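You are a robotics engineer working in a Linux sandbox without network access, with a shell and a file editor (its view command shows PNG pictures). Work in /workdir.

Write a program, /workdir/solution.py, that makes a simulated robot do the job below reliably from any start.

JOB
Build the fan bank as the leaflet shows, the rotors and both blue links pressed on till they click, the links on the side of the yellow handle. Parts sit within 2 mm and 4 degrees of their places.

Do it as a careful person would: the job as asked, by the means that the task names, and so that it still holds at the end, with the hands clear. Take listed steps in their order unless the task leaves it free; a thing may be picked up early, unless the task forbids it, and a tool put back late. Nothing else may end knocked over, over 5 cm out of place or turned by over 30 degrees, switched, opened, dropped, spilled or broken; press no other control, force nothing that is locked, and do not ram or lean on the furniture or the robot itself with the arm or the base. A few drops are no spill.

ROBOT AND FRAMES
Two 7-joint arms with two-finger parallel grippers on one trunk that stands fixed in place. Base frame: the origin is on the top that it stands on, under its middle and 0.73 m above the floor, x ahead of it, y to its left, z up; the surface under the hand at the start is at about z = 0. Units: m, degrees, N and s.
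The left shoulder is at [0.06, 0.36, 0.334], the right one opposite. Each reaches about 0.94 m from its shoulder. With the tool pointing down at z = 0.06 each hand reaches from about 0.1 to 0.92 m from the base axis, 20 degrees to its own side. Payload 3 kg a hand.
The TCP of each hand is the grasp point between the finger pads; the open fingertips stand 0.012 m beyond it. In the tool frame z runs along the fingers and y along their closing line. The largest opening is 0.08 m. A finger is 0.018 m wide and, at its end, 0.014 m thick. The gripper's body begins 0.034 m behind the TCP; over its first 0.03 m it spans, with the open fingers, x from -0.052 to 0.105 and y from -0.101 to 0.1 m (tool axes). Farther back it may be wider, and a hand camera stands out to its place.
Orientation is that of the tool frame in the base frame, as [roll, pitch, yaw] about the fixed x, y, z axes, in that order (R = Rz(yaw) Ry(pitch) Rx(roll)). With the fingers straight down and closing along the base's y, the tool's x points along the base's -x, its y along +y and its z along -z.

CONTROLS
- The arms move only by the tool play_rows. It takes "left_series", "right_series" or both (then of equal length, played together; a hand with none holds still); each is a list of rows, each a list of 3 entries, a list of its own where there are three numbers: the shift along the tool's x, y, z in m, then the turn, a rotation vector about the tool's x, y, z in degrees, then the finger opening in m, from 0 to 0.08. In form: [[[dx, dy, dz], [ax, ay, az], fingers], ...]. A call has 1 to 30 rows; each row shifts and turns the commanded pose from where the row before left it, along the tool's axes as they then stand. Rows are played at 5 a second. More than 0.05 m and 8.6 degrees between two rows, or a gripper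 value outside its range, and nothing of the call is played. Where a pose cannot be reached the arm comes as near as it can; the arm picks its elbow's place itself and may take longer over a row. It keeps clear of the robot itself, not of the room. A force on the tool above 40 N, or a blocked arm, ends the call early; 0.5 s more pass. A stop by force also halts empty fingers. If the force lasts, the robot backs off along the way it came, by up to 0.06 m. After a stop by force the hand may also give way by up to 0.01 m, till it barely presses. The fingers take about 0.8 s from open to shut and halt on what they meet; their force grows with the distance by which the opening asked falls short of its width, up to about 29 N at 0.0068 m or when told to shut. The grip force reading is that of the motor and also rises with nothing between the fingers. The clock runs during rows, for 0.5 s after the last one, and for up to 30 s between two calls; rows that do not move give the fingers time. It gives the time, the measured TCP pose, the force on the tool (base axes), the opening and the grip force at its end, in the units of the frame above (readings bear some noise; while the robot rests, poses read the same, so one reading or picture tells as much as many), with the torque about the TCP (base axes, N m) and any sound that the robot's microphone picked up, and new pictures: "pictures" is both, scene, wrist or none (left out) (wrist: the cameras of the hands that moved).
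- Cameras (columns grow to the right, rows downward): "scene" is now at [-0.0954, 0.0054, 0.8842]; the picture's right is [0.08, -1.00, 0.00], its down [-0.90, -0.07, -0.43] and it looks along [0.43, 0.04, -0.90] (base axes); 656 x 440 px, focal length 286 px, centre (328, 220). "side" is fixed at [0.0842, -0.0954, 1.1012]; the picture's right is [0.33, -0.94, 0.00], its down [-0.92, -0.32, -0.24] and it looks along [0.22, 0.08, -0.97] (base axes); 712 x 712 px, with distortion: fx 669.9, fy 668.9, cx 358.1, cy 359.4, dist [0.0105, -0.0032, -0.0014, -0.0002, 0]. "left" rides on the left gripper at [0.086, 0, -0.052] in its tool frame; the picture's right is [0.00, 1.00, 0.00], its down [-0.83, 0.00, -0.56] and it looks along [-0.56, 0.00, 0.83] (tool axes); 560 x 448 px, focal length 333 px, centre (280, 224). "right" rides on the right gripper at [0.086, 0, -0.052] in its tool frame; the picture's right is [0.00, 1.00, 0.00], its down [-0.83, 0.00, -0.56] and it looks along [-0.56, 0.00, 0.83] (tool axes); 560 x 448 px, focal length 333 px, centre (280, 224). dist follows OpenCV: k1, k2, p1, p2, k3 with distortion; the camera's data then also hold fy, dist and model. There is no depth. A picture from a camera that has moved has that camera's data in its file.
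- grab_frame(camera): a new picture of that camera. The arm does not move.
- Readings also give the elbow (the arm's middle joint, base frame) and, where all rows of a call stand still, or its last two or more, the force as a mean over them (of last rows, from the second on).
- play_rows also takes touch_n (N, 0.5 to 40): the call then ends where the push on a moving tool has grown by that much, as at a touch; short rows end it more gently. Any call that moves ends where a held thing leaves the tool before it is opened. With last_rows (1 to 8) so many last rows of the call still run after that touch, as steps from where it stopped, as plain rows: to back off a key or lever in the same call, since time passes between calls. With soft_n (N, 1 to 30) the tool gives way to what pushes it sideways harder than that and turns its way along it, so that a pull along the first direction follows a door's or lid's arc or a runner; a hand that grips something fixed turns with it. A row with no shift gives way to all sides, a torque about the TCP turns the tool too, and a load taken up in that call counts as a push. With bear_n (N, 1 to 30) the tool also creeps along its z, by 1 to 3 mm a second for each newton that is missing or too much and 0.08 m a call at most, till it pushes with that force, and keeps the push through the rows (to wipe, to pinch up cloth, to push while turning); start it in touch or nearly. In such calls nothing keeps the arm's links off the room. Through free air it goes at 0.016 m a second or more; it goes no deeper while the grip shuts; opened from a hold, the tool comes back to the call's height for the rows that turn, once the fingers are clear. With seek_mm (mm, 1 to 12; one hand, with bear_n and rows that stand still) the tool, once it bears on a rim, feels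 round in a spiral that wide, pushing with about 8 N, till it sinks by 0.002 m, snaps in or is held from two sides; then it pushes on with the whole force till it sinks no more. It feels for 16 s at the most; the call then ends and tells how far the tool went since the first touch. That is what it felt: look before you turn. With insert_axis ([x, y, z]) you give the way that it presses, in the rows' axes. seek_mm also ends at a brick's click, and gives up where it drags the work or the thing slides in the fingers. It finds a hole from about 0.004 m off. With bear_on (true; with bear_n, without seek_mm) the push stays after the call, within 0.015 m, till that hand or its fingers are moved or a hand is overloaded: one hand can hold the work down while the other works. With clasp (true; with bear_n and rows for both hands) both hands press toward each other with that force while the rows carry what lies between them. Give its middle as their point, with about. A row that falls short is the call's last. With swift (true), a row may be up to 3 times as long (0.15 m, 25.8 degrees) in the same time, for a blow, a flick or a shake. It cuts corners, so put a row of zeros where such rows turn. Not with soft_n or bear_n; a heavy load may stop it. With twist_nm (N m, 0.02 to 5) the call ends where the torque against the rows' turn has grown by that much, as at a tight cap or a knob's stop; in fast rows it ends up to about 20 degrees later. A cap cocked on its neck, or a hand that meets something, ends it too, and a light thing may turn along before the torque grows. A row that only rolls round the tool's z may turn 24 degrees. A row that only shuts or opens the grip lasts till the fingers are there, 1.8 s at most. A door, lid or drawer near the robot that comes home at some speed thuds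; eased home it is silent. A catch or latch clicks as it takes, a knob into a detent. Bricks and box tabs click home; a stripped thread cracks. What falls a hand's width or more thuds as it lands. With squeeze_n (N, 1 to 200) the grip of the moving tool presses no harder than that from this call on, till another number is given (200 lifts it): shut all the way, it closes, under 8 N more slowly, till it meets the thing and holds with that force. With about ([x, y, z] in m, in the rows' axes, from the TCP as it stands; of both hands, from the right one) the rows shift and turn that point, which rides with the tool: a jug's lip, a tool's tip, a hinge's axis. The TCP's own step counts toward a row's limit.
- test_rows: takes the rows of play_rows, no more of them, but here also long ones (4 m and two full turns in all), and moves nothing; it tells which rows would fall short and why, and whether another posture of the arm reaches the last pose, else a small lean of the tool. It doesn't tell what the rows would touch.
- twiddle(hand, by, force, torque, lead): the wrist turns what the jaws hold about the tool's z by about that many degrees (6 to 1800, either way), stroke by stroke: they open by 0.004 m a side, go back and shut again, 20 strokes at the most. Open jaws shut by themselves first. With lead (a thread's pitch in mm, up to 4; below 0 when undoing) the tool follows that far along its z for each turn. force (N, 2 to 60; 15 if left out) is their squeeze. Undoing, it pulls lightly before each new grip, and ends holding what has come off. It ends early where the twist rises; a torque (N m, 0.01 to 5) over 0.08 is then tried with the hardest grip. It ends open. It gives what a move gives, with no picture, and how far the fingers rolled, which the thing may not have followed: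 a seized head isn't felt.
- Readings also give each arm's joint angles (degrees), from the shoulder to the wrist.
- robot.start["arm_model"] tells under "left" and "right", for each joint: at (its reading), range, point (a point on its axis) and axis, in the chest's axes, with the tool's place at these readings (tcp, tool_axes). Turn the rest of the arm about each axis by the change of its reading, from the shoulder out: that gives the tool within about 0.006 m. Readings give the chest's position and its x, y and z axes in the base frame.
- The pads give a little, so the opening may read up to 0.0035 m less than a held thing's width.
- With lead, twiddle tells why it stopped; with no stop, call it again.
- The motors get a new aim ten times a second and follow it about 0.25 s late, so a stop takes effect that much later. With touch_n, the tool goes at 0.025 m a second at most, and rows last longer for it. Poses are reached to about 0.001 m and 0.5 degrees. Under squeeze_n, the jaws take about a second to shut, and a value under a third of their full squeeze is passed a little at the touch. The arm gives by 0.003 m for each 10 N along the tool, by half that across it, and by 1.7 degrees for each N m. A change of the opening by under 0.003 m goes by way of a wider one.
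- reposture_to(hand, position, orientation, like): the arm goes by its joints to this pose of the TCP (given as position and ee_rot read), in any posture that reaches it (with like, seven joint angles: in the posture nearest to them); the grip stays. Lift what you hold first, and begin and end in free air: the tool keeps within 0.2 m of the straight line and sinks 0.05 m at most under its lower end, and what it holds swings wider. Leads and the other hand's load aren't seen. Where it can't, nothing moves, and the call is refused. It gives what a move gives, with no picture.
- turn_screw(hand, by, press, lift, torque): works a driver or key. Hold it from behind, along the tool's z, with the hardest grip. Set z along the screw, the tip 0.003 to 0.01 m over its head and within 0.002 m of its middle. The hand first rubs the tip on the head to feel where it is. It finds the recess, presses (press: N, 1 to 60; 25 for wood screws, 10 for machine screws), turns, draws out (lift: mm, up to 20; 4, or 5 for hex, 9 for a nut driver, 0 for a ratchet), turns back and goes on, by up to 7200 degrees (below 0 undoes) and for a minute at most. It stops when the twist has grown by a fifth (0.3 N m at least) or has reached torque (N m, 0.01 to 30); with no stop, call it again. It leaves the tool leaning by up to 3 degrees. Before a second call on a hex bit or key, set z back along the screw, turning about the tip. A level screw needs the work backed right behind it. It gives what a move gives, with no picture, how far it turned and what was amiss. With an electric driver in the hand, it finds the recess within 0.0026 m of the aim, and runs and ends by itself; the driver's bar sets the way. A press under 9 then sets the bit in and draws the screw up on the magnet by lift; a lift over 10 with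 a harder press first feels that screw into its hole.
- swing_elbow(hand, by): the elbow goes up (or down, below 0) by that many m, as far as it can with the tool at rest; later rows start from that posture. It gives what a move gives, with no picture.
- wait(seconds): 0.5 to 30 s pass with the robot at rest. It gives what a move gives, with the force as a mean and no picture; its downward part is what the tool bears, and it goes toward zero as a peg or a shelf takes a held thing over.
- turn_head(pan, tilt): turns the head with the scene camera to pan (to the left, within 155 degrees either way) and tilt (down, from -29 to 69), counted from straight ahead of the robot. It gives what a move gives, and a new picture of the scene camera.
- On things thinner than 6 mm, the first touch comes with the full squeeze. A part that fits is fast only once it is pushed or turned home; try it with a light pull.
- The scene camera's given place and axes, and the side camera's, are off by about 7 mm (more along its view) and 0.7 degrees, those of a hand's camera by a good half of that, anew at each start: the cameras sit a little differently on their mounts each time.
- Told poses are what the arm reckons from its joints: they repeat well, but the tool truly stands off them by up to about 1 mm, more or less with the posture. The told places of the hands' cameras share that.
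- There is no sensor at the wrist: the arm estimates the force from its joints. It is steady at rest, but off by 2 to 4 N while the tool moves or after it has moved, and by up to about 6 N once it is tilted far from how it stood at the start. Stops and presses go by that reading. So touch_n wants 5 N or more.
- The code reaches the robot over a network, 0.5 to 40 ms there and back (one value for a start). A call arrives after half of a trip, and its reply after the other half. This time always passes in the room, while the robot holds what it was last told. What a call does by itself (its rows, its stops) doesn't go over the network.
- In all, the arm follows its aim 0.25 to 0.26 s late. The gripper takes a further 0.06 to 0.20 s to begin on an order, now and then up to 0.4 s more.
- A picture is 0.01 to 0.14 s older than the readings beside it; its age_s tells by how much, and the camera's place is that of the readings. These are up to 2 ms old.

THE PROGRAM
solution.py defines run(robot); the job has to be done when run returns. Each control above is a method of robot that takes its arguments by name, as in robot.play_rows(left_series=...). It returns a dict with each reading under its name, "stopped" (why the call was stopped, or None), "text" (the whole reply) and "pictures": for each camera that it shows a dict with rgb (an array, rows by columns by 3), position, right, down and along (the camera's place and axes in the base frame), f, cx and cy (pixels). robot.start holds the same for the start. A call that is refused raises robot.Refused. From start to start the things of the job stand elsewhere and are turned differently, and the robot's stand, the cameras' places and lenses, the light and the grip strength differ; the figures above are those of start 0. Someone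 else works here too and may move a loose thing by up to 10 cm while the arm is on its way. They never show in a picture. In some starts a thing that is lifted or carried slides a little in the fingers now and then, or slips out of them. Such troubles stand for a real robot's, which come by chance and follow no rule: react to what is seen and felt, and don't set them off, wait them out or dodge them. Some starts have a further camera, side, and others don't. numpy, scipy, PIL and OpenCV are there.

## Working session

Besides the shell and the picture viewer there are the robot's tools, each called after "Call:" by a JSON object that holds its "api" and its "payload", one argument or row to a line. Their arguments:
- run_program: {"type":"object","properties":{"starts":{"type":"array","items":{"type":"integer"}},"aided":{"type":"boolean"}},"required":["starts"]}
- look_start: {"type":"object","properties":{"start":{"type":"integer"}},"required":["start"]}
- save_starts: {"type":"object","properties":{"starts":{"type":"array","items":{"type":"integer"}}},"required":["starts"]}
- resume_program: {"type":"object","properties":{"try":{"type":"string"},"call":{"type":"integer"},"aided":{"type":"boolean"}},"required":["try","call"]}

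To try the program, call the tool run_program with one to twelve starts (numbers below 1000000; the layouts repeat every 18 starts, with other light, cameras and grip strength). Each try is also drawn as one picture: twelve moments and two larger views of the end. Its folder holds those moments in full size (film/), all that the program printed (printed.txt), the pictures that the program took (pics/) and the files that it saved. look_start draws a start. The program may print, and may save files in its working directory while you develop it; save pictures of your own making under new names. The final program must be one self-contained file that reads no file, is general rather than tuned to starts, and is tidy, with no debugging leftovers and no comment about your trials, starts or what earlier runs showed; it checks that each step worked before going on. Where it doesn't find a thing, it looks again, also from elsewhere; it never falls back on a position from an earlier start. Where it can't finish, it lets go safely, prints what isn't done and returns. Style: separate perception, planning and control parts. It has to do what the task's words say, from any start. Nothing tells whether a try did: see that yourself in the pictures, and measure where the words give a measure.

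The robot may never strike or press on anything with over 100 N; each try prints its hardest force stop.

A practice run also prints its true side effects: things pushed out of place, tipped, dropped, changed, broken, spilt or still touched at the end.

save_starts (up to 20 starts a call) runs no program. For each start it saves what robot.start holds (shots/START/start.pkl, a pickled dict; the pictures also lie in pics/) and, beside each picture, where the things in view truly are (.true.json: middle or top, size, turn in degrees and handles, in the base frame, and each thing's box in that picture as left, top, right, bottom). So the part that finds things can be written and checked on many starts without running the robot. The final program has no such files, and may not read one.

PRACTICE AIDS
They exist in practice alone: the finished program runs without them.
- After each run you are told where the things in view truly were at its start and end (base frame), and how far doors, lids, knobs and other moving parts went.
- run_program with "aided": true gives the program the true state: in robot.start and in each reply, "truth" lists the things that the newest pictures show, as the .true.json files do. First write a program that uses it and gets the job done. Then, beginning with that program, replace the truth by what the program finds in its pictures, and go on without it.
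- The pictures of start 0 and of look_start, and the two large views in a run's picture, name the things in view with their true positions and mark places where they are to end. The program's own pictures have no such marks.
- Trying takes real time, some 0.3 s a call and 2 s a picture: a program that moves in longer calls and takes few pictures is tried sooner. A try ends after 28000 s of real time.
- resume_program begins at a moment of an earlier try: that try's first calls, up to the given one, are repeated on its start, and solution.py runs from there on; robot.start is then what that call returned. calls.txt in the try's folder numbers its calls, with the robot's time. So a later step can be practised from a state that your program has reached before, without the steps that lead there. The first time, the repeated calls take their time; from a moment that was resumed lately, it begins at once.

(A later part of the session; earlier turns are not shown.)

```bash
cd /workdir; cat dev/p3_edges.py
```

```text
# ======================================================================================
# Perception: pictures, and fitting the edges of a model to them
# ======================================================================================

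CHANNELS = {
    "r": lambda r, g, b: r,
    "g": lambda r, g, b: g,
    "b": lambda r, g, b: b,
    "light": lambda r, g, b: (r + g + b) / 3,
    "white": lambda r, g, b: np.minimum(r, b),
    "red": lambda r, g, b: r - 0.7 * g - 0.3 * b,
    "blue": lambda r, g, b: b - np.maximum(r, g),
    "yellow": lambda r, g, b: (r + g) / 2 - b,
    "gold": lambda r, g, b: np.minimum(r, 1.25 * g) - 1.5 * b,
    "pink": lambda r, g, b: (r + b) / 2 - g,
    "teal": lambda r, g, b: g - r,
}

# The first and last hue in degrees, and the least saturation.
COLOURS = {"teal": (155, 202, 0.22), "blue": (207, 250, 0.33), "pale blue": (209, 250, 0.13),
           "yellow": (40, 65, 0.55), "pale yellow": (43, 65, 0.33), "red": (345, 381, 0.45)}

# The share of a model's visible outlines that a picture must bear out: to find the thing, to confirm it where
# it was put, and to follow it where it has just been seen.
GOOD_SHARE, FAIR_SHARE, WEAK_SHARE = 0.55, 0.45, 0.33


class View:
    """One picture with the pose of its camera and the bodies that block its sight."""

    def __init__(self, picture, camera=None, blockers=()):
        self.rgb = np.asarray(picture["rgb"])
        self.camera = camera or told_camera(picture)
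        self.focal = np.array([picture["f"], picture.get("fy", picture["f"])], float)
        self.centre = np.array([picture["cx"], picture["cy"]], float) - 0.5
        self.dist = np.array(picture.get("dist", np.zeros(5)), float)
        self.blockers = list(blockers)
        self._channels = {}

    def blocked_by(self, blockers):
        """The same view with more bodies in its way, each a pose and a solid."""
        view = copy.copy(self)
        view.blockers = self.blockers + blockers
        return view

    def within(self, frame):
        """The same view for poses that are given in this frame."""
        view, back = copy.copy(self), frame.inv()
        view.camera, view.blockers = back @ self.camera, [(back @ pose, solid) for pose, solid in self.blockers]
        return view

    def channel(self, name):
        if name not in self._channels:
            mixed = CHANNELS[name](*cv2.split(self.rgb.astype(np.float32)))
            self._channels[name] = cv2.GaussianBlur(mixed, (0, 0), 0.7)
        return self._channels[name]

    def mask(self, colour):
        first, last, least = COLOURS[colour]
        smooth = cv2.GaussianBlur(self.rgb.astype(np.float32) / 255, (0, 0), 0.8)
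        hue, saturation, value = cv2.split(cv2.cvtColor(smooth, cv2.COLOR_RGB2HSV))
        return ((hue - first) % 360 < last - first) & (saturation > least) & (value > 0.1)

    def depth(self, points):
        return self.camera.inv()(points)[..., 2]

    def project(self, points, camera=None):
        local = (camera or self.camera).inv()(points)
        depth = np.maximum(local[..., 2], 1e-3)
        x, y = local[..., 0] / depth, local[..., 1] / depth
        if self.dist.any():
            k1, k2, p1, p2, k3 = self.dist
            r2 = np.minimum(x * x + y * y, 2.0)
            gain = 1 + r2 * (k1 + r2 * (k2 + r2 * k3))
            x, y = (x * gain + 2 * p1 * x * y + p2 * (r2 + 2 * x * x),
                    y * gain + 2 * p2 * x * y + p1 * (r2 + 2 * y * y))
        return np.stack([x, y], -1) * self.focal + self.centre

    def rays(self, pixels):
        K = np.array([[self.focal[0], 0, self.centre[0]], [0, self.focal[1], self.centre[1]], [0, 0, 1]])
        flat = cv2.undistortPoints(np.asarray(pixels, float).reshape(-1, 1, 2), K, self.dist)[:, 0]
        return unit(np.c_[flat, np.ones(len(flat))] @ self.camera.R.T)

    def on_plane(self, pixels, z):
        rays = self.rays(pixels)
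        return self.camera.p + rays * ((z - self.camera.p[2]) / np.minimum(rays[:, 2:], -1e-3))

    def sees(self, points, border=3.0):
        pixels = self.project(points)
        seen = np.all((pixels > border) & (pixels < np.array(self.rgb.shape[1::-1]) - 1 - border), 1)
        for pose, solid in self.blockers:
            back = pose.inv()
            seen &= ~solid.hides(back(self.camera.p), back(points), 1.0 * MM)
        return seen

    def sample(self, channel, pixels):
        return ndimage.map_coordinates(self.channel(channel), [pixels[..., 1], pixels[..., 0]],
                                       order=1, mode="nearest")


def told_camera(picture):
    axes = np.stack([picture["right"], picture["down"], picture["along"]], 1)
    return Pose(picture["position"], Rotation.from_matrix(axes).as_matrix())


class Outline:
    """The outline of a convex cloud of model points, along which a colour channel steps.

    sign is 1 where the channel is higher inside and -1 where it is lower. Of "this or that" channel the steeper
    step counts, and with no channel any step.
    keep picks the stretches that can be trusted; behind lists solids of the same part that may hide it.
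    """

    def __init__(self, vertices, channel=None, sign=1, keep=None, behind=(), spacing=3.0):
        self.vertices, self.channel, self.sign = vertices, channel, sign
        self.keep, self.behind, self.spacing = keep, behind, spacing

    def at(self, pose):
        """The same outline in a frame in which its part has this pose."""
        behind = [Solid(pose(solid.vertices)) for solid in self.behind]
        keep = self.keep and (lambda points: self.keep(pose.inv()(points)))
        return Outline(pose(self.vertices), self.channel, self.sign, keep, behind, self.spacing)

    def unsigned(self):
        return Outline(self.vertices, None, 1, self.keep, self.behind, self.spacing)

    def hidden_by(self, solids):
        return Outline(self.vertices, self.channel, self.sign, self.keep, [*self.behind, *solids], self.spacing)

    def trace(self, view, pose):
        """Visible points of the outline, in the part's frame, with their outward normals in the picture."""
        world = pose(self.vertices)
        if view.depth(world).min() < 0.005:
            return np.zeros((0, 3)), np.zeros((0, 2))
        pixels = view.project(world)
        ring = cv2.convexHull(pixels.astype(np.float32), returnPoints=False)[:, 0]
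        after = np.roll(ring, -1)
        sides = pixels[after] - pixels[ring]
        ends = np.r_[0, np.cumsum(np.linalg.norm(sides, axis=1))]
        count = int(np.clip(ends[-1] / self.spacing, 12, 300))
        at = (np.arange(count) + 0.5) * ends[-1] / count
        k = np.clip(np.searchsorted(ends, at) - 1, 0, len(ring) - 1)
        share = ((at - ends[k]) / np.maximum(ends[k + 1] - ends[k], 1e-9))[:, None]
        points = self.vertices[ring[k]] * (1 - share) + self.vertices[after[k]] * share
        normals = unit(sides[k][:, ::-1] * [1, -1])
        eye = pose.inv()(view.camera.p)
        seen = view.sees(pose(points))
        for solid in self.behind:
            seen &= ~solid.hides(eye, points, 0.5 * MM)
        if self.keep:
            seen &= self.keep(points)
        return points[seen], normals[seen]


def find_steps(view, outline, pixels, normals, reach):
    """Offset along each normal to the outline's colour step within reach, and how steep that step is."""
    offsets = np.arange(-reach - 1.5, reach + 1.51, 0.5)
    lines = pixels[:, None] + normals[:, None] * offsets[:, None]
    across = normals[:, None, ::-1] * [1, -1]

    def fall(channel):
        profile = sum(view.sample(channel, lines + side * across) for side in (-0.7, 0, 0.7)) / 3
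        return (profile[:, :-4] - profile[:, 4:]) / 2

    if outline.channel:
        slope = np.max([outline.sign * fall(channel) for channel in outline.channel.split(" or ")], 0)
    else:
        slope = np.sqrt(sum(fall(channel) ** 2 for channel in "rgb") / 3)
    offsets = offsets[2:-2]
    inner = slope[:, 1:-1]
    peaks = np.where((inner >= slope[:, :-2]) & (inner >= slope[:, 2:]), inner, 0)
    best = (np.sqrt(np.maximum(peaks, 0)) / (1 + (offsets[1:-1] / reach) ** 2)).argmax(1)
    rows = np.arange(len(best))
    a, b, c = (slope[rows, best + i] for i in range(3))
    fine = np.clip(0.5 * (a - c) / np.minimum(a - 2 * b + c, -1e-6), -0.5, 0.5)
    return offsets[best + 1] + 0.5 * fine, peaks[rows, best]


class Matches:
    """Points of a model's outlines, each with the place in a picture where its edge was found."""

    def __init__(self, view, outlines, pose, reach):
        self.view = view
        parts = [(np.zeros((0, 3)), np.zeros((0, 2)), np.zeros((0, 2)), np.zeros(0))]
        for outline in outlines:
            points, normals = outline.trace(view, pose)
            if len(points):
                pixels = view.project(pose(points))
                offset, steepness = find_steps(view, outline, pixels, normals, reach)
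                parts.append((points, normals, pixels + normals * offset[:, None],
                              np.clip((steepness - 1.5) / 4.0, 0, 1)))
        self.points, self.normals, self.found, self.weights = map(np.concatenate, zip(*parts))

    def misses(self, pose, camera=None):
        """By how many pixels each point misses its edge."""
        return dot(self.view.project(pose(self.points), camera) - self.found, self.normals)


class Fit:
    """A model's pose with the share of its visible outlines that the picture bears out, to about slack pixels."""

    def __init__(self, view, outlines, pose, slack=1.1):
        matches = Matches(view, outlines, pose, round(1.6 * slack))
        self.pose = pose
        self.support = np.sqrt(matches.weights) * np.exp(-(matches.misses(pose) / slack) ** 2)
        self.share = self.support.sum() / max(len(self.support), 40)
        self.good = self.share > GOOD_SHARE


def spread(shift, height, tilt, yaw):
    """How far a guess may be off: sideways and up in mm, in tilt and yaw in degrees."""
    return np.r_[np.array([shift, shift, height]) * MM, np.radians([tilt, tilt, yaw])]


def robust_step(misses, weights, drift, doubt, reach):
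    """The change of the unknowns that brings misses(change) near zero, leaving out stray edges.

    drift is how far the unknowns have come from their guess, and doubt how far that guess may be off.
    """
    count = len(doubt)
    base = misses(np.zeros(count))
    J = np.stack([(misses(1e-5 * e) - base) / 1e-5 for e in np.eye(count)], 1)
    prior, step = np.diag(1 / doubt ** 2), np.zeros(count)
    for cut in np.array([1.5, 1.0, 0.7, 0.6]) * reach:
        trust = weights * np.maximum(1 - ((base + J @ step) / cut) ** 2, 0) ** 2
        step = -np.linalg.solve(J.T @ (J * trust[:, None]) + prior, J.T @ (trust * base) + prior @ drift)
    return step


def fit_model(view, outlines, guess, doubt, reaches=(8, 5, 3, 2, 2), start=None):
    """Pull a model's outlines onto the picture's edges, looking for them so many pixels away in each round."""
    pose = start or guess
    for reach in reaches:
        matches = Matches(view, outlines, pose, reach)
        pose = pose.nudged(robust_step(lambda step: matches.misses(pose.nudged(step)), matches.weights,
                                       guess.step_to(pose), doubt, reach))
    return Fit(view, outlines, pose)


def best_fit(view, outlines, guesses, doubt):
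    """Fit from many guesses, going on with the better ones after each stage."""
    field = [(guess, None) for guess in guesses]
    for reaches in ((10, 6), (5, 3), (3, 2, 2)):
        field = [(guess, fit_model(view, outlines, guess, doubt, reaches, fit and fit.pose)) for guess, fit in field]
        field = sorted(field, key=lambda entry: -entry[1].share)[:max(3, len(field) // 3)]
    return field[0][1]
```

```bash
cd /workdir; cat dev/p4_find.py
```

```text
# ======================================================================================
# Perception: what the things look like
# ======================================================================================

def patches(mask):
    """The middles and the areas in pixels of a mask's patches."""
    _, _, stats, middles = cv2.connectedComponentsWithStats(mask.astype(np.uint8), connectivity=4)
    return middles[1:], stats[1:, cv2.CC_STAT_AREA]


def by_colour(colour, least, most):
    """A finder of the pixels amid patches of that colour, full or pale, with an area between these in square mm."""
    def find(view, _table):
        found = []
        for shade in (colour, "pale " + colour):
            pixels, areas = patches(view.mask(shade))
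            for pixel, area in zip(pixels[areas > 15], areas[areas > 15]):
                scale = view.depth(view.on_plane([pixel], 0.025)[0]) / view.focal[0] / MM
                if least < area * scale ** 2 < most and all(np.hypot(*(pixel - p)) * scale > 4 for p in found):
                    found.append(pixel)
        return found[:8]
    return find


def by_ring(channel, radius, height, cell, least):
    """A finder of the pixels amid level rings at about that height, across which the channel rises outward.

    It looks at the table from straight above, in cells that many mm wide, and lets the edges vote.
    """
    cells = round(radius / cell)
    span = np.arange(-cells - 4, cells + 5)
    across = np.stack(np.meshgrid(span, span, indexing="ij"), -1)
    ring = np.exp(-((np.linalg.norm(across, axis=-1) - radius / cell) / 1.5) ** 2)
    kernel = np.float32(unit(across) * (ring / ring.sum())[..., None])

    def find(view, table):
        xs, ys = np.meshgrid(*(np.arange(*bounds, cell) for bounds in table.bounds[:2]), indexing="ij")
        grid = table.pose(np.stack([xs, ys, np.full(xs.shape, height - BOARD_TOP)], -1) * MM)
        pixels = np.float32(view.project(grid))
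        flat = cv2.remap(view.channel(channel), pixels, None, cv2.INTER_LINEAR, borderMode=cv2.BORDER_REPLICATE)
        slope = np.stack(np.gradient(cv2.GaussianBlur(flat, (0, 0), 1.0)), -1)
        slope /= np.linalg.norm(slope, axis=-1, keepdims=True) + 3.0
        votes = sum(cv2.filter2D(slope[..., k], -1, kernel[..., k]) for k in (0, 1))
        peaks = (votes > least) & (votes == ndimage.maximum_filter(votes, 2 * cells))
        return pixels[peaks][np.argsort(-votes[peaks])[:8]]
    return find


class Look:
    """How a kind of part shows in pictures.

    The finder gives pixels where its point mark may be. It may rest in any of the attitudes, turned by any of the
    yaws; doubt tells how far such a guess may be off. solids are the bodies with which it hides other things.
    held are its outlines about the point where it is gripped. In the fingers anything may be behind it, so only
    those in the steady channels keep their sign there.
    """

    def __init__(self, kind, outlines, solids, finder, mark, yaws, doubt, steady=(), attitudes=(np.eye(3),)):
        self.outlines, self.solids, self.pivot = outlines, solids, Pose(np.array(kind.grip) * MM)
        self.held = [(outline if outline.channel in steady else outline.unsigned()).at(self.pivot.inv())
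                     for outline in outlines]
        self.finder, self.mark = finder, np.array(mark) * MM
        self.yaws, self.doubt, self.attitudes = yaws, doubt, attitudes
        self.resting_doubt = np.minimum(doubt, spread(5, 0.15, 0.15, 15))


def filter_look():
    plate, handle = Solid(FILTER.boxes[0].corners()), Solid(bevelled(FILTER.boxes[1], 0.9))
    outlines = [Outline(plate.vertices, "g or teal", -1, behind=[handle], spacing=6),
                Outline(handle.vertices, "yellow", 1, behind=[Solid(plate.vertices + 2 * MM * X)], spacing=4)]
    outlines += [Outline(circle(2.5, 0, at), "light", -1, behind=[handle], spacing=1.5) for at in PINS]
    return Look(FILTER, outlines, [plate, handle], by_colour("yellow", 200, 2500), (-54, 0, 8),
                range(0, 360, 15), spread(6, 3, 2, 8), steady=("yellow",))


def housing_look():
    body = np.vstack([lathe([(3, 0), (3, -25)], (x, y), 16) for x in (-43, 43) for y in (-43, 43)])
    outlines = [Outline(body, "white", 1, keep=lambda points: points[:, 2] > -0.5 * MM),
                Outline(body, spacing=5, keep=lambda points: points[:, 2] <= -0.5 * MM),
                Outline(circle(43.75, 0, n=72), "white", -1),
                Outline(lathe([(12, -21), (12, -13), (9.7, -10)], n=36), "red", 1)]
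    outlines += [Outline(circle(2.15, 0, at), "white", -1, spacing=1.5) for at in HOLES]
    return Look(HOUSING, outlines, [Solid(HOUSING.points())], by_ring("white", 43.75, 35, 2.0, 0.27), (0, 0, 0),
                range(0, 90, 15), spread(5, 6, 8, 10), steady=("red",))


def rotor_look():
    outlines = [Outline(circle(11.15, 0, n=48), "pink", -1, spacing=1.5),
                Outline(lathe([(15.2, 0), (16, -0.8)], n=48))]
    solids = [Solid(lathe([(16, 0), (16, -20)])), Solid(lathe([(42, -8), (42, -20)]))]
    return Look(ROTOR, outlines, solids, by_ring("pink", 11.15, 32, 1.2, 0.36), (0, 0, 0), (0,),
                spread(5, 1.5, 2, 0.01), steady=("pink",))


def link_look():
    body = Solid(bevelled(LINK.boxes[0], 0.8))
    pins = [Solid(lathe([(1.5, 0), (1.5, -4.5), (0.6, -6.7)], (x, 0), 12)) for x in (-LINK_PIN, LINK_PIN)]
    outlines = [Outline(body.vertices, "blue", 1, behind=pins, spacing=1.5)]
    outlines += [Outline(pin.vertices, "gold", 1, behind=[body], spacing=1.5) for pin in pins]
    return Look(LINK, outlines, [Solid(LINK.points())], by_colour("blue", 60, 750), (0, 0, 6.5), range(0, 360, 30),
                spread(3, 0.6, 1.5, 15), attitudes=(np.eye(3), turn(X, 90), turn(X, 180), turn(Y, 90)))


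LOOKS = {FILTER: filter_look(), HOUSING: housing_look(), ROTOR: rotor_look(), LINK: link_look()}

LINK_SKIN = np.vstack([box.lattice(4) for box in LINK.boxes])
ANY_ATTITUDES = [turn(Z, yaw) @ turn(Y, slope) @ turn(X, roll) for yaw in range(0, 360, 30)
                 for slope in (0, 30, 60) for roll in range(0, 360 if slope else 181, 45)]
LEANING_DOUBT = spread(3, 0.6, 15, 15)

BOARD_OUTLINES = [Outline(corners(*BOARD.bounds[:2], (0,)), "teal", 1)]
LEAFLET_OUTLINES = [Outline(LEAFLET.pose(corners((0,), *LEAFLET.bounds[1:])), "white", 1)]
PIN_OUTLINES = [Outline(lathe([(1.9, 0), (1.9, 11.5), (1.05, 14.5)], at, 16), "red", 1, spacing=2,
                        keep=lambda points: points[:, 2] > 3.5 * MM) for at in PINS]
PLATE_OUTLINE = Outline(corners((-61.7, 54), (-151.2, 151.2), (-2.4, 0)), "teal", -1, spacing=8,
                        keep=lambda points: points[:, 0] < 40 * MM)
STAND_OUTLINES = [Outline(corners((x - 2, x + 2), (-8, 8), (-8, 0)), "teal", -1, spacing=2) for x in (-11, 0, 11)]
NEAR_SLACK = 2.4                 # pixels by which the rounded edges of a held part may be off
LEAFLET_SOLID = Solid(LEAFLET.corners())
BOARD_SIDES = [Solid(corners(xs, ys, (-BOARD_TOP, -2.5))) for side in (-1, 1)
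               for xs, ys in (((148 * side, 149 * side), (-409, 409)), ((-149, 149), (408 * side, 409 * side)))]
LIP_SOLID = Solid(corners((49, 54), (-152, 152), (0, 11)))
SOCKET_SOLID = Solid(corners((-9, 9), (-2.5, 2.5), (-9, -1.2)))      # hides the pins of a link in its seat


def blockers_of(*parts):
    return [(part.pose, solid) for part in parts for solid in LOOKS[part.kind].solids]


def finger_blockers(tool, opening):
    half = opening / MM / 2
    return [(tool, Solid(np.vstack([corners((-9.5, 9.5), (side * (half - 1), side * (half + 15)), (-7, 12)),
                                    corners((-11, 11), (side * (half + 10), side * (half + 28)), (-37,))])))
            for side in (-1, 1)]


# ======================================================================================
# Perception: finding and measuring the things
# ======================================================================================

def find_bench(view):
    """The board and the leaflet behind it in a picture of the whole table, or None."""
    teal = ndimage.binary_opening(view.mask("teal"), iterations=2)
    if teal.sum() < 500:
        return None
    points = view.on_plane(np.argwhere(teal)[:, ::-1], BOARD_TOP * MM)
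    (x, y), (width, height), yaw = cv2.minAreaRect(np.float32(points[:, :2]))
    rough = level((x, y, BOARD_TOP * MM), wrap(yaw + 90 * (width > height), 180))
    sideways = [Pose(y * MM * Y) for y in range(-120, 121, 20)]
    board = best_fit(view, BOARD_OUTLINES, [rough @ shift for shift in sideways], spread(30, 10, 0.7, 3))
    guesses = [board.pose @ LEAFLET_ON_BOARD @ shift.shifted(x * MM * X) for x in (0, 30) for shift in sideways]
    leaflet = best_fit(view, LEAFLET_OUTLINES, guesses, spread(20, 2, 0.5, 5))
    if min(board.share, leaflet.share) < 0.4:
        return None
    return Bench(board.pose, board.pose.inv() @ leaflet.pose)


def find_pins(view, carrier):
    """The carrier's pose by its pins, from a guess that may be some centimetres off, or None."""
    middles, areas = patches(view.mask("red"))
    middles = middles[(areas > 8) & (areas < 900)]
    pins = carrier(np.c_[PINS, np.full(len(PINS), 7)] * MM)
    expected = view.project(pins)[view.sees(pins)]
    shifts = (middles[:, None] - expected).reshape(-1, 2)
    shifts = shifts[np.linalg.norm(shifts, axis=1) < 60]
    if len(shifts) == 0:
        return None
    apart = np.linalg.norm(shifts[:, None, None] + expected[:, None] - middles, axis=-1).min(2)
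    shifts = shifts[np.argsort(np.minimum(apart, 10).sum(1))[:6]] / view.focal * view.depth(carrier.p)
    fit = best_fit(view, PIN_OUTLINES, [carrier.shifted(view.camera.R[:, :2] @ shift) for shift in shifts],
                   spread(15, 15, 2, 3))
    return fit.pose if fit.good else None


def calibrate(sightings, carrier):
    """A correction to a hand camera's mount and the carrier's pose, from views of the pins and their pose in each."""
    matches = [Matches(view, PIN_OUTLINES, pose, 2) for view, pose in sightings]
    weights = np.concatenate([match.weights for match in matches])
    doubt = np.r_[spread(30, 0.03, 0.02, 0.1), spread(1, 1, 0.2, 0.2)]
    found = np.zeros(12)

    def misses(step):
        pose, mount = carrier.nudged((found + step)[:6]), Pose().nudged((found + step)[6:])
        return np.concatenate([match.misses(pose, match.view.camera @ mount) for match in matches])

    for reach in (200, 40, 10, 6, 6):
        found += robust_step(misses, weights, found, doubt, reach)
    return Pose().nudged(found[6:]), carrier.nudged(found[:6])


def resting_guesses(view, pixel, kind, floors):
    """The poses in which a part rests on one of the floors and shows its mark at the pixel."""
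    look = LOOKS[kind]
    for floor, attitude, yaw in itertools.product(floors, look.attitudes, look.yaws):
        R = turn(Z, yaw) @ attitude
        height = floor - ((kind.points() - look.mark) @ R[2]).min()
        yield Pose(view.on_plane([pixel], height)[0] - R @ look.mark, R)


def shows_at(view, pixel, kind, pose, slack):
    mark = pose(LOOKS[kind].mark)
    return np.linalg.norm(view.on_plane([pixel], mark[2]) - mark) < slack


def seated_guesses(view, pixel, kind, bench):
    """The poses in which a part is in a seat, wholly or partly, and shows its mark near the pixel."""
    poses = [bench.seat(kind, index).raised(share * kind.entry)
             for index in range(len(kind.seats)) for share in (0, 0.25, 0.5)]
    return [pose for pose in poses if shows_at(view, pixel, kind, pose, 0.01)]


def touching(view, pose, supports):
    """A link's pose, moved along the line of sight to where the link comes to rest on the supports."""
    sight = unit(pose.p - view.camera.p)
    shifts = np.arange(-30, 30)[:, None] * MM * sight
    sunk = supports.distance(pose(LINK_SKIN) + shifts[:, None]).min(1) < -0.8 * MM
    return pose.shifted(shifts[sunk.argmax() if sunk.any() else -1] - 0.8 * MM * sight)


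def leaning_fit(view, pixel, floors, bench):
    """The best fit of a link that leans in any way on an edge between these floors and shows at the pixel."""
    look, mark = LOOKS[LINK], view.on_plane([pixel], floors.mean() + 7 * MM)[0]
    supports = bench.supports().around(mark, 0.04)
    guesses = [touching(view, Pose(mark - R @ look.mark, R), supports) for R in ANY_ATTITUDES]
    fit = best_fit(view, look.outlines, guesses, LEANING_DOUBT)
    return fit_model(view, look.outlines, touching(view, fit.pose, supports), LEANING_DOUBT, (3, 2, 2))


def amid(view, kind, bench):
    """The view with those fixed things in its way that may hide some of a loose part."""
    blockers = [(bench.leaflet, LEAFLET_SOLID)]
    if kind is LINK:
        blockers += [(bench.board, side) for side in BOARD_SIDES]
        blockers += [(bench.carrier @ seat, SOCKET_SOLID) for seat in LINK.seats if not bench.open_seats(HOUSING)]
    return view.blocked_by(blockers)


def is_hidden(view, part, bench):
    """Whether most of a part's outlines are behind the board or the leaflet."""
    counts = [len(Matches(one, LOOKS[part.kind].outlines, part.pose, 1).points)
              for one in (view, amid(view, part.kind, bench))]
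    return counts[1] < 0.5 * counts[0]


def spot(view, kind, bench):
    """The parts of one kind that a picture shows on the table, other than those that are fitted."""
    view, table, parts = amid(view, kind, bench), TABLE.at(bench.board), []
    fitted = [part for part in bench.fitted_parts() if part.kind is kind]
    for pixel in LOOKS[kind].finder(view, table):
        point = view.on_plane([pixel], 0.025)
        on_table = Obstacles([table]).distance(point)[0] < 0.03 and view.sees(point)[0]
        if on_table and not any(shows_at(view, pixel, kind, part.pose, 4 * MM) for part in fitted):
            floors = bench.floors_near(point[0], kind.radius)
            guesses = [*resting_guesses(view, pixel, kind, floors), *seated_guesses(view, pixel, kind, bench)]
            fit = refine(view, kind, bench, guesses)
            if kind is LINK and len(floors) > 1 and fit.share < 0.8:
                leaning = leaning_fit(view, pixel, floors, bench)
                fit = leaning if leaning.share > fit.share + 0.1 else fit
            part = Part(kind, fit.pose)
            if fit.good and not any(part.is_like(other) for other in parts + fitted):
                parts.append(part)
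    return parts


def take_stock(view, bench, kinds):
    """Bring the list of loose parts of these kinds up to date with a picture."""
    for kind in kinds:
        if bench.open_seats(kind):
            seen = spot(view, kind, bench)
            gone = [part for part in bench.loose_of(kind) if any(part.is_like(other) for other in seen)
                    or view.sees(part.pose(kind.points()), border=10).all()]
            bench.loose = [part for part in bench.loose if part not in gone] + seen


def at_rest(view, pose, kind, bench):
    """Level poses that look about like this one: with the part's pins or its body on a floor, or else as high as it."""
    axis = np.abs(pose.R[2]).argmax()
    R = Rotation.align_vectors([Z], [np.sign(pose.R[2, axis]) * pose.R[:, axis]])[0].as_matrix() @ pose.R
    drops = [pose.p[2] - floor + (points @ R[2]).min() for floor in bench.floors_near(pose.p, kind.radius)
             for points in (kind.points(), kind.boxes[0].corners())]
    least = min((drop for drop in drops if abs(drop) < 2.5 * MM), default=0.0)
    sight = pose.p - view.camera.p
    return [Pose(pose.p - sight * drop / sight[2], R)
            for drop in {least, *(drop for drop in drops if 2.5 * MM < abs(drop) < 9 * MM)}]


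def refine(view, kind, bench, guesses):
    """The best fit of a part from these guesses; one that has it lie at rest is preferred."""
    look = LOOKS[kind]
    free = best_fit(view, look.outlines, guesses, look.doubt)
    if free.share > 0.4:
        fits = [fit_model(view, look.outlines, pose, look.resting_doubt, (5, 3, 2, 2))
                for pose in at_rest(view, free.pose, kind, bench)]
        resting = max(fits, key=lambda fit: fit.share - 8 * abs(fit.pose.p[2] - free.pose.p[2]))
        if resting.share > free.share - 0.12:
            return resting
    return free


def measure(view, part, bench, least=GOOD_SHARE):
    """The pose of a part that lies about where it was last seen, or None."""
    guesses = [part.pose] + [part.pose.shifted(shift) for shift in circle(4, 0, n=6)]
    fit = refine(amid(view, part.kind, bench), part.kind, bench, guesses)
    return fit.pose if fit.share > least else None


def follow(view, part, bench):
    """The pose of a part that has just been measured, or None. Its height and tilt stand unless they fit badly."""
    look = LOOKS[part.kind]
    fit = fit_model(amid(view, part.kind, bench), look.outlines, part.pose, look.resting_doubt)
    return fit.pose if fit.good else measure(view, part, bench, WEAK_SHARE)


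def measure_hold(view, tool, load):
    """The pose of a held part in the tool's frame, or None. It may have slid down the pads or turned in them."""
    look = LOOKS[load.kind]
    pads = Pose(R=turn(Y, np.degrees(np.arctan2(-tool.R[2, 0], -tool.R[2, 2]))))      # its z leads down along them
    view, guess = view.within(tool @ pads), pads.inv() @ load.pose @ look.pivot
    doubt = 0.15 * np.r_[MM, MM, MM, np.full(3, 1 / load.kind.radius)]
    fit = Fit(view, look.held, fit_model(view, look.held, guess, doubt, (10, 6, 5, 3, 3, 2, 2)).pose, NEAR_SLACK)
    moved = guess.gap_to(fit.pose)[0] > 0.8 * MM
    if moved or fit.share < 0.7:
        turns = [angle * Y for angle in (0, -5, 5, -12, 12)]
        turns += [angle * Z for angle in (-4, 4, -9, 9, -15, 15) if load.kind is HOUSING]
        slides = [guess.nudged(np.r_[z * MM * Z, np.radians(twist)]) for z in (-2, 0, 2, 4, 6, 8) for twist in turns]
        slid = Fit(view, look.held, best_fit(view, look.held, slides, doubt * [2, 1, 8, 2, 3, 4]).pose, NEAR_SLACK)
        gain = slid.share - fit.share - 1.5e-4 * load.kind.radius * guess.gap_to(slid.pose)[1]
        if gain > (-0.04 if moved else 0.12) and slid.support.sum() > 0.9 * fit.support.sum():
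            fit = slid
    return pads @ fit.pose @ look.pivot.inv() if fit.good else None


def carrier_outlines(fitted):
    """The outlines of the carrier's plate, its free pins and the housings on it, with these seats filled."""
    bodies = {key: [Solid(key[0].seats[key[1]](solid.vertices)) for solid in LOOKS[key[0]].solids] for key in fitted}

    def others(*but):
        return [LIP_SOLID] + [solid for key, solids in bodies.items() if key not in but for solid in solids]

    outlines = [PLATE_OUTLINE.hidden_by(others()[1:])]
    outlines += [pin.hidden_by(others((FILTER, 0))) for k, pin in enumerate(PIN_OUTLINES)
                 if (HOUSING, k // len(HOLES)) not in fitted]
    outlines += [outline.at(HOUSING.seats[index]).hidden_by(others((HOUSING, index), (FILTER, 0)))
                 for kind, index in fitted if kind is HOUSING for outline in LOOKS[HOUSING].outlines]
    return outlines


def measure_carrier(view, fitted, guess, doubt):
    """The carrier's pose where it is about as guessed, or None where too little of it shows."""
    fit = fit_model(view, carrier_outlines(fitted), guess, doubt, (6, 4, 3, 2, 2))
    return fit.pose if fit.good else None


def find_carrier(view, fitted, guess):
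    """The carrier's pose, though it may have been shifted by some centimetres, or None."""
    outlines, doubt = carrier_outlines(fitted), spread(4, 1, 0.3, 2)
    fit = fit_model(view, outlines, guess, doubt, (6, 4, 3, 2, 2))
    if fit.share < 0.7:
        steps = np.arange(-112, 113, 14) * MM
        guesses = [guess @ level((x, y, 0), yaw) for x in steps for y in steps for yaw in (-12, 0, 12)]
        plates = [fit_model(view, [PLATE_OUTLINE], guess, spread(10, 0.1, 0.1, 8), (14, 6)) for guess in guesses]
        plates = [plate.pose for plate in sorted(plates, key=lambda plate: -plate.support.sum())[:12]]
        nearby = [guess.shifted(shift) for radius in (5, 10) for shift in circle(radius, 0, n=radius + 1)]
        fit = max(fit, best_fit(view, outlines, plates + nearby, doubt), key=lambda one: one.good * one.support.sum())
    return fit.pose if fit.good else None


def measure_stand(view, guess, doubt):
    fit = fit_model(view, STAND_OUTLINES, guess, doubt, (6, 4, 3, 2, 2))
    return fit.pose if fit.good else None


def is_seated(view, bench, kind, index, carrier):
    """Whether a picture shows a part of that kind in its seat on the carrier, which is about where it is said."""
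    fitted = [key for key in bench.fitted if key != (kind, index)]
    carrier = measure_carrier(view, fitted + [(kind, index)], carrier, spread(1, 0.7, 0.2, 0.4)) or carrier
    over = [Part(other, carrier @ other.seats[k]) for other, k in fitted if KINDS.index(other) >= KINDS.index(kind)]
    seated = Part(kind, carrier @ kind.seats[index])
    pose = measure(view.blocked_by(blockers_of(*over)), seated, bench, FAIR_SHARE)
    return pose is not None and seated.shift_to(pose) < 2.2 * MM
```

```bash
cd /workdir; cat dev/p6_plan.py
```

```text
# ======================================================================================
# Planning: postures and routes that keep clear of things
# ======================================================================================

TRAVEL_FLOOR = 0.064             # nothing that travels comes lower than this
HOVER_FLOOR = 0.076              # the lowest point of a hovering hand and its load
ARM_GAP = 0.018                  # the least distance from the room and from the robot itself
STAGE = 0.08                     # a load is carried in stages this long, which are too short to pick up speed
PARKED = np.radians([0, -48, 0, 118, 0, 110, 0])

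MAST = [Box((0, 0), (0, 0), (0, 60), 55), Box((-80, 80), (-25, 25), (70, 115)),
        Box((0, 0), (0, 0), (0, 760), 25, Pose((-0.014, 0, 0.104), turn(Y, -11.6))),
        Box((-170, -110), (0, 0), (880, 900), 90)]
ARM_FOOT = [Box((-120, 30), (-55, 55), (-334, -334), 42), Box((-70, 0), (0, 0), (-334, -240), 72)]


CAMERA_PLACE = np.array([86, 0, -52]) * MM
CAMERA_SIGHT = unit([-0.56, 0, 0.83])


def finger_points(opening):
    """Points on the outside of both fingers, in the tool's frame."""
    half = opening / MM / 2
    rings = [((0, 7, 14), FINGER_REACH), ((0, 14), 7.5), ((0, 15), 3), ((0, 15), -1.5), ((0, 16), -6), ((10, 22), -20)]
    return np.array([(x, side * (half + y), z) for side in (-1, 1) for ys, z in rings for y in ys
                     for x in (-FINGER_HALF, 0, FINGER_HALF)]) * MM


# Balls that cover the gripper's body, the box on its back and the camera: x, y, z and radius in mm.
HAND_BALLS = np.array([(0, y, z, 20) for y in range(-84, 85, 21) for z in (-53, -87)]
                      + [(x, y, z, 1) for x, z in ((-52, -45), (-52, -85), (96, -49), (112, -75))
                         for y in (-17, 0, 17)]
                      + [(92, 0, -70, 20), (55, 0, -85, 14), (-55, 0, -128, 18), (0, 0, -130, 54)]) * MM


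class Hand:
    """The balls that cover a hand with its fingers so far apart, and the points of the load that it holds."""

    def __init__(self, opening, load=np.zeros((0, 3))):
        fingers = finger_points(opening)
        self.points = np.vstack([HAND_BALLS[:, :3], fingers, load])
        self.radii = np.r_[HAND_BALLS[:, 3], np.zeros(len(fingers) + len(load))]
        self.body, self.fingers = slice(len(HAND_BALLS)), slice(len(HAND_BALLS), len(HAND_BALLS) + len(fingers))

    def hover(self, tool):
        """The tool raised till all of the hand and its load is over everything on the bench."""
        return tool.raised(max(HOVER_FLOOR - (tool(self.points)[:, 2] - self.radii).min(), 0.0))


def hinge(value, enough):
    """0 where the value is enough, rising to 1 where it is 0."""
    return np.maximum(1 - value / enough, 0) ** 2


class Planner:
    """Plans for one arm while the other one is parked."""

    def __init__(self, chain, other):
        self.chain = chain
        self.shunned = []
        self.random = np.random.default_rng(0)
        self.foot = Obstacles([box.at(Pose(chain.point[1])) for box in ARM_FOOT])
        self.robot = MAST + [box.at(Pose(other.point[1])) for box in ARM_FOOT]
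        self.other, self.room = other, None

    def set_room(self, things, q=PARKED):
        """Take note of the large things in the room and of the other arm's posture."""
        frames = self.other.frames(q[None])
        balls = [Box((0, 0), (0, 0), (0, 0), radius / MM + 12, Pose(p))
                 for p, radius in zip(self.other.balls_of(frames)[0], self.other.radii)]
        hand = Box((-40, 100), (-90, 90), (-95, 0), 15, self.other.pose(q))
        self.room = Obstacles(things + self.robot + balls + [hand])

    def arm_gaps(self, frames, hand):
        """How far the arm keeps from the room and itself, and its hand from the arm."""
        chain = self.chain
        balls, link = chain.balls_of(frames), chain.link_of
        p, R = chain.tool_of(frames)
        body = hand.points[::2] @ R.transpose(0, 2, 1) + p[:, None]

        def between(a, a_radii, b, b_radii):
            return (np.linalg.norm(a[:, :, None] - b[:, None], axis=-1) - a_radii[:, None] - b_radii).min((1, 2))

        wrist, trunk, arm, fore = link >= 5, link <= 2, link <= 4, (link >= 3) & (link <= 5)
        return np.min([(self.room.distance(balls) - chain.radii).min(1),
                       (balls[:, fore, 2] - chain.radii[fore]).min(1) - TRAVEL_FLOOR + ARM_GAP,
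                       (self.foot.distance(balls[:, link >= 4]) - chain.radii[link >= 4]).min(1),
                       between(balls[:, wrist], chain.radii[wrist], balls[:, trunk], chain.radii[trunk]),
                       between(balls[:, link == 4], chain.radii[link == 4], balls[:, link == 0],
                               chain.radii[link == 0]),
                       between(body, hand.radii[::2], balls[:, arm], chain.radii[arm])], 0)

    def room_gaps(self, points, hand):
        return np.minimum(self.room.distance(points), self.foot.distance(points)) - hand.radii

    def travel_gaps(self, q, hand):
        """The least distance from anything in the postures q, counted so that ARM_GAP is just enough."""
        frames = self.chain.frames(q)
        p, R = self.chain.tool_of(frames)
        points = hand.points @ R.transpose(0, 2, 1) + p[:, None]
        return np.min([self.arm_gaps(frames, hand), self.room_gaps(points, hand).min(1),
                       (points[..., 2] - hand.radii).min(1) - TRAVEL_FLOOR + ARM_GAP,
                       self.chain.margins(q).min(1) * 0.02], 0)

    def strain(self, q):
        """How awkward the postures are: near the ends of joints, twisted, or like one that has failed."""
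        cost = 3 * hinge(self.chain.margins(q), np.array([20, 20, 20, 9, 20, 14, 30])).sum(1)
        cost += 0.25 * q[:, 2] ** 2 + 0.12 * q[:, 4] ** 2 + 0.05 * q[:, 0] ** 2 + 0.04 * q[:, 6] ** 2
        for failed in self.shunned:
            cost += 8 * hinge(np.linalg.norm(q - failed, axis=1), 0.7)
        return cost

    def stroke(self, low, hand, things, near):
        """The cost and the hover posture of the best straight way down to the tool pose low."""
        heights = np.linspace(0, hand.hover(low).p[2] - low.p[2], 7)
        points = low(hand.points) + np.r_[0, 3 * MM, heights[1::2], heights[-1]][:, None, None] * Z
        room = np.delete(self.room_gaps(points, hand), hand.fingers, -1).min()
        body = (things.distance(points[:, hand.body]) - hand.radii[hand.body]).min()
        fingers = things.distance(points[:, hand.fingers]).min(1)
        if room < 6 * MM or body < 2 * MM or fingers[1:].min() < 0.3 * MM or fingers[0] < -1.5 * MM:
            return np.inf, None
        cost = 2 * hinge(room, 0.03) + hinge(body, 0.012) + 3 * hinge(fingers[1:].min(), 3.5 * MM)
        cost += 2 * (fingers[0] < 0.3 * MM)
        q = self.chain.postures(low, step=4.0)
        if len(q) == 0:
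            return np.inf, None
        q = first = q[np.argsort(self.strain(q))[:48:2]]
        strain, margin, gap = np.zeros(len(q)), np.full(len(q), np.inf), np.full(len(q), np.inf)
        for step, height in enumerate(heights):
            q, frames, miss = self.chain.track(q, low.raised(height))
            strain = np.maximum(strain, self.strain(q))
            margin = np.minimum(margin, np.where(miss < MM, self.chain.margins(q).min(1), -1))
            if step % 3 == 0:
                gap = np.minimum(gap, self.arm_gaps(frames, hand))
        cost = cost + strain + 3 * hinge(gap - ARM_GAP, 0.04) + 0.8 * ((q - first) ** 2).sum(1)
        cost += 0.1 * np.linalg.norm(q - near, axis=1)
        cost[(margin < 1.5) | (gap < ARM_GAP)] = np.inf
        return cost.min(), q[cost.argmin()]

    def perch(self, tool, hand, near):
        """The cost and the best posture for a tool pose in free air."""
        q = self.chain.postures(tool, step=4.0)
        if len(q) == 0:
            return np.inf, None
        q = q[np.argsort(self.strain(q))[:48:2]]
        gap = self.travel_gaps(q, hand)
        cost = self.strain(q) + 3 * hinge(gap - ARM_GAP, 0.04) + 0.1 * np.linalg.norm(q - near, axis=1)
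        cost[gap < ARM_GAP] = np.inf
        return cost.min(), q[cost.argmin()]

    def outlook(self, point, distance, hand, near, yaws=ALL_ROUND, leans=(34, 17)):
        """The cost and the best posture for a look at the point from that distance; the first lean is preferred."""
        best = np.inf, None
        for yaw, lean in itertools.product(yaws, leans):
            R = tool_turn(yaw, lean)
            tool = Pose(point - R @ (CAMERA_PLACE + distance * CAMERA_SIGHT), R)
            cost, q = self.perch(hand.hover(tool), hand, near)
            best = min(best, (cost + abs(lean - leans[0]) / 50, q), key=lambda option: option[0])
        return best

    def least_gap(self, start, goal, hand):
        return min(ARM_GAP, self.travel_gaps(np.array([start, goal]), hand).min() - 2 * MM)

    def beeline(self, start, goal, hand):
        """Postures from start to goal that keep the hand low and over the straight line between them, or None."""
        chain, need = self.chain, self.least_gap(start, goal, hand)

        def places(frames):
            p, R = chain.tool_of(frames)
            return np.c_[p[:, :2], p[:, 2] + (R[:, 2] @ hand.points.T - hand.radii).min(1)]

        first, last = places(chain.frames(np.array([start, goal])))
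        count = int(max(np.linalg.norm(last - first) / STAGE, np.degrees(np.abs(goal - start).max()) / 20)) + 1
        share = np.linspace(0, 1, count + 1)[:, None]
        for scatter in np.linspace(0, 0.8, 60):
            q = start + share * (goal - start) + np.sin(np.pi * share) * scatter * self.random.normal(size=7)
            for _ in range(5):
                frames = chain.frames(q)
                miss = first + share * (last - first) - places(frames)
                step = apply(np.linalg.pinv(chain.jacobian(frames)[:, :3]), miss)
                q[1:-1] = np.clip(q + step, *(chain.range + np.radians([3, -3])).T)[1:-1]
            fine = np.linspace(q[:-1], q[1:], 8).reshape(-1, 7)
            shunned = any(np.linalg.norm(q[1:-1] - failed, axis=1).min(initial=1) < 0.2 for failed in self.shunned)
            smooth = np.abs(miss).max() < 0.01 and np.degrees(np.abs(np.diff(q, axis=0))).max() < 40
            if smooth and not shunned and self.travel_gaps(fine, hand).min() >= need:
                return list(q[1:])
        return None

    def route(self, start, goal, hand):
        """Postures that lead from start to goal by straight moves of the joints, or None."""
        need = self.least_gap(start, goal, hand)

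        def worst(a, b):
            q = np.linspace(a, b, 3 + int(np.abs(b - a).max() / np.radians(2.5)))
            gaps = self.travel_gaps(q, hand)
            return q[gaps.argmin()] if gaps.min() < need else None

        def repair(a, b, depth, scatter):
            tight = worst(a, b)
            if tight is None or depth == 0:
                return [b] if tight is None else None
            q = tight + self.random.normal(size=(120, 7)) * np.geomspace(0.04, scatter, 120)[:, None]
            gaps = self.travel_gaps(q, hand)
            via = q[np.argmin(np.linalg.norm(q - tight, axis=1) - 30 * np.minimum(gaps, ARM_GAP + 0.015))]
            before = repair(a, via, depth - 1, scatter)
            after = before and repair(via, b, depth - 1, scatter)
            return after and before + after

        for scatter in (0.3, 0.5, 0.8):
            way = repair(start, goal, 4, scatter)
            if way:
                return way
        before = repair(start, PARKED, 4, 0.5)
        after = before and repair(PARKED, goal, 4, 0.5)
        return after and before + after


# ======================================================================================
# Planning: how to take a part and where to bring it
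# ======================================================================================

LEANS = (0, 10, -10, 20, -20, 28, -28)
SKIM = 1.2                       # mm between the fingertips and what a flat part lies on
STAND_TILT = 13.0                # a link that is let go on a stand with this tilt settles upright
SPOTS = [(x, y) for y in (-290, -340, 290, 340) for x in (20, -50, 90)]


class Grip:
    """A way to hold a part: the tool's pose in the part's frame, the width there and the opening to come with.

    least is the narrowest reading that still means a hold.
    """

    def __init__(self, tool, width, opening, bias, least=None):
        self.tool, self.width, self.opening, self.bias = tool, width, opening, bias
        self.least = least or width - 3.5 * MM


class Goal:
    """A pose to bring a part to, given in a frame that can be measured anew.

    place is "seat", "stand" or "spot", and the last entry metres of the way down are guided.
    """

    def __init__(self, place, frame, local, entry, index=None, bias=0.0):
        self.place, self.frame, self.local, self.entry = place, frame, local, entry
        self.index, self.bias = index, bias

    @property
    def pose(self):
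        return self.frame @ self.local


class Move:
    """A planned move of a part: by which arm, with what grip, from what hover posture and to which goals."""

    def __init__(self, cost=np.inf, arm=None, grip=None, posture=None, goals=()):
        self.cost, self.arm, self.grip, self.posture, self.goals = cost, arm, grip, posture, goals


def lean_bias(lean):
    return (lean / 25) ** 2


def upright_grips(kind):
    """Grips from above. A link may also be taken higher up or with less room, to get by its neighbours.

    The filter's plate is best kept away from under the camera, from which it would hide the carrier.
    """
    x, y, floor = kind.grip
    lifts, narrowings = ((0, 3, 5.5), (0, 5)) if kind is LINK else ((0,), (0,))
    return [Grip(grip_at(x, y, floor + lift, yaw, lean), kind.width, kind.opening - narrowing * MM,
                 lean_bias(lean) + 0.15 * lift + 0.1 * narrowing + 1.5 * (kind is FILTER and yaw != 0))
            for yaw, lean, lift, narrowing in itertools.product(kind.grip_yaws, LEANS, lifts, narrowings)]


def slanted_grips():
    """Grips on the ends of a lying link, slanted toward its pins so far that the hand can stand it up."""
    lying = Pose(R=turn(X, 90))
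    return [Grip(lying.inv() @ grip_at(0, -back, SKIM - 4.5, yaw, lean), LINK.width, LINK.opening - narrowing * MM,
                 bias + 0.1 * narrowing)
            for back, yaw, lean, bias in ((11.6, 270, 45, 0.0), (11.0, 90, -32, 0.5)) for narrowing in (0, 5)]


def pinches(bench, part):
    """Grips from above on a link in any attitude, each as deep as the things around let the fingertips go.

    The fingers close along the link's own axes or, to fit into a gap, along the board's.
    """
    things, pose = bench.small_things(part, part.pose.p).around(part.pose.p, 0.05), part.pose
    points, body = pose(LINK.points()), pose(LINK.boxes[0].lattice(2.5))
    floors = np.arange(max(points[:, 2].min() / MM + SKIM, body[:, 2].max() / MM - 14), body[:, 2].max() / MM + 20)
    lines = [heading(axis) for axis in pose.R.T if abs(axis[2]) < 0.7]
    lines += [yaw for yaw in bench.board.yaw + np.array([0, 90]) if np.abs(wrap(yaw - np.array(lines), 180)).min() > 4]
    grips = []
    for line, side, lean, room in itertools.product(lines, (90, 270), (0, 12, -12, 18, -18, 28, -28), (11, 6)):
        frame = level(body.mean(0) * [1, 1, 0], line)
        span = frame.inv()(points)[:, 0]
        width, askew = np.ptp(span), np.abs(frame.R[:, 0] @ pose.R).max()
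        for aside in range(-8, 9, 2):
            tool = frame @ grip_at((span.min() + span.max()) / 2 / MM, aside, 0, side, lean)
            gaps = things.distance(tool(finger_points(width + room * MM)) + floors[:, None, None] * MM * Z).min(1)
            clear = np.minimum.accumulate(gaps[::-1])[::-1] > 1.0 * MM
            tool = tool.raised(floors[clear.argmax()] * MM)
            x, _, z = tool.inv()(body).T / MM
            held = np.mean((np.abs(x) < FINGER_HALF) & (z < FINGER_REACH - 0.5))
            if clear.any() and held > 0.2:
                bias = 4 * hinge(held, 0.9) + 12 * (1 - askew) + lean_bias(lean) + 0.1 * (11 - room)
                grips.append(Grip(pose.inv() @ tool, width, width + room * MM, bias + 0.03 * abs(aside), 7 * MM))
    return grips


def troubles_with(part, failed):
    return sum(np.linalg.norm((pose.p - part.pose.p)[:2]) < 0.02 for pose in failed)


def urgency(bench, part, tool, failed):
    """Sorts the parts of one kind: first what lies on the carrier or a stand, last what has given trouble."""
    point = part.pose.p
    places = [box.at(bench.carrier) for box in CARRIER] + [STAND.at(bench.board @ stand) for stand in STANDS]
    begun = Obstacles(places).distance(point * [1, 1, 0] + BOARD_TOP * MM * Z) < 0.005
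    return 0.3 * troubles_with(part, failed) - begun + np.linalg.norm(point - tool.p)


def is_started(bench, part):
    """Whether a part stands in an open seat, so far down that it may have clicked."""
    seats = [bench.seat(part.kind, index) for index in bench.open_seats(part.kind)]
    return any(part.shift_to(seat.raised(lift)) < 3 * MM for seat in seats
               for lift in np.linspace(0, 0.4 * part.kind.entry, 4))


def seat_goals(bench, part):
    """The next open seat, or the one that the part is on already, with each turn that fits."""
    kind = part.kind
    index = min(bench.open_seats(kind), key=lambda k: part.pose.gap_to(bench.seat(kind, k))[0] > 0.03)
    return [Goal("seat", bench.carrier, kind.seats[index] @ level((0, 0, 0), yaw), kind.entry, index)
            for yaw in kind.turns]


def stand_goals(bench, part):
    tilted = Pose(4.5 * MM * np.sin(np.radians(STAND_TILT)) * Z, turn(X, STAND_TILT))
    stands = [bench.board @ stand for stand in STANDS]
    return [Goal("stand", stand, level((0, 0, 0), yaw) @ tilted, LINK.entry) for stand in stands for yaw in (0, 180)
            if all(other is part or other.pose.gap_to(stand)[0] > 0.025 for other in bench.loose)]


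def spot_goals(bench, part, attitude):
    """Free spots on the board on which the part could lie in this attitude, turned in any way."""
    things, points = bench.small_things(part, part.pose.p), part.kind.points()
    goals = []
    for (x, y), yaw in itertools.product(SPOTS, range(0, 360, 45)):
        R = turn(Z, yaw) @ attitude
        goal = Goal("spot", bench.board, Pose((x * MM, y * MM, -(points @ R[2]).min()), R), 0.0)
        around = goal.pose.p * [1, 1, 0] + np.vstack([circle(k * np.abs(points).max() / MM, BOARD_TOP + 5, n=16)
                                                      for k in (0, 0.8, 1.6)])
        if things.distance(around).min() > 4.9 * MM:
            goals.append(goal)
    return goals


def choose_goal(planner, bench, part, grip, goals, near, bound=np.inf, known=None):
    """The cost, the goal and its hover posture that are best for a part in this grip, if under the bound."""
    hand = Hand(grip.opening, grip.tool.inv()(part.kind.points()))
    best, known = (bound, None, None), {} if known is None else known
    for goal in goals:
        if goal.bias < best[0]:
            low = goal.pose @ grip.tool
            key = (grip.opening, *(low.p.round(4) + 0.0), *(low.R.round(2).flatten() + 0.0))
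            if key not in known:
                known[key] = planner.stroke(low, hand, bench.small_things(part, goal.pose.p), near)
            cost, q = known[key]
            if goal.bias + cost < best[0]:
                best = goal.bias + cost, goal, q
    return best


def choose_move(arms, bench, part, grips, goals, failed=()):
    """The best move of a part. arms maps each arm to its bias; failed lists tool poses that did not work."""
    things, best = bench.small_things(part, part.pose.p), Move()
    known = {arm: {} for arm in arms}
    for grip, arm in sorted(itertools.product(grips, arms), key=lambda pair: pair[0].bias + arms[pair[1]]):
        low = part.pose @ grip.tool
        cost = grip.bias + arms[arm] + 1.5 * sum(np.all(np.less(low.gap_to(tool), (3 * MM, 8))) for tool in failed)
        if cost + 0.4 < best.cost:
            taking, q = arm.planner.stroke(low, Hand(grip.opening), things, arm.joints)
            if cost + taking + 0.2 < best.cost:
                putting, goal, _ = choose_goal(arm.planner, bench, part, grip, goals, q,
                                               best.cost - cost - taking, known[arm])
                if goal:
                    best = Move(cost + taking + putting, arm, grip, q, goals)
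    return best


def standing_move(arms, bench, part, failed):
    """Stand a lying link up in a stand or, where that is awkward, first lay it on a better spot."""
    if part.pose.R[2, 1] < 0:
        part.pose = part.pose @ level((0, 0, 0), 180)
    stands = stand_goals(bench, part)
    direct = choose_move(arms, bench, part, slanted_grips(), stands, failed)
    if direct.cost < 4.0:
        return direct
    others, spots = copy.copy(bench), spot_goals(bench, part, turn(X, 90))[:32]
    others.loose = [other for other in bench.loose if other is not part]
    for goal in spots:
        goal.bias = 1.0 + choose_move(arms, others, Part(LINK, goal.pose), slanted_grips()[:1], stands).cost
    spots = sorted(spots, key=lambda goal: goal.bias)[:4]
    detour = choose_move(arms, bench, part, pinches(bench, part), spots, failed)
    return min(direct, detour, key=lambda move: move.cost)


def clearing_move(arms, bench, part, failed):
    """Bring a link out onto a free spot. One that is on its end or its head is best let go there tipped over."""
    R = part.pose.R
    spots = spot_goals(bench, part, R)[:16]
    if abs(R[2, 0]) > 0.9 or R[2, 2] < -0.9:
        for goal in spots:
            goal.bias = 6.0
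        spots = spot_goals(bench, part, turn(X, 45) @ turn(Z, -heading(R[:, int(abs(R[2, 0]) > 0.9)])) @ R)[:16] + spots
    return choose_move(arms, bench, part, pinches(bench, part), spots, failed)


def plan_move(arms, bench, part, failed=()):
    """The part's next move: to its seat or, for a link that does not stand upright, a step toward that."""
    move = Move()
    if part.kind is not LINK or part.pose.tilt < 30:
        move = choose_move(arms, bench, part, upright_grips(part.kind), seat_goals(bench, part), failed)
    elif abs(part.pose.R[2, 1]) > 0.95:
        move = standing_move(arms, bench, part, failed)
    if part.kind is LINK and (move.arm is None or troubles_with(part, failed) > 1 and not is_started(bench, part)):
        clearing = clearing_move(arms, bench, part, failed)
        move = clearing if clearing.arm else move
    return move
```

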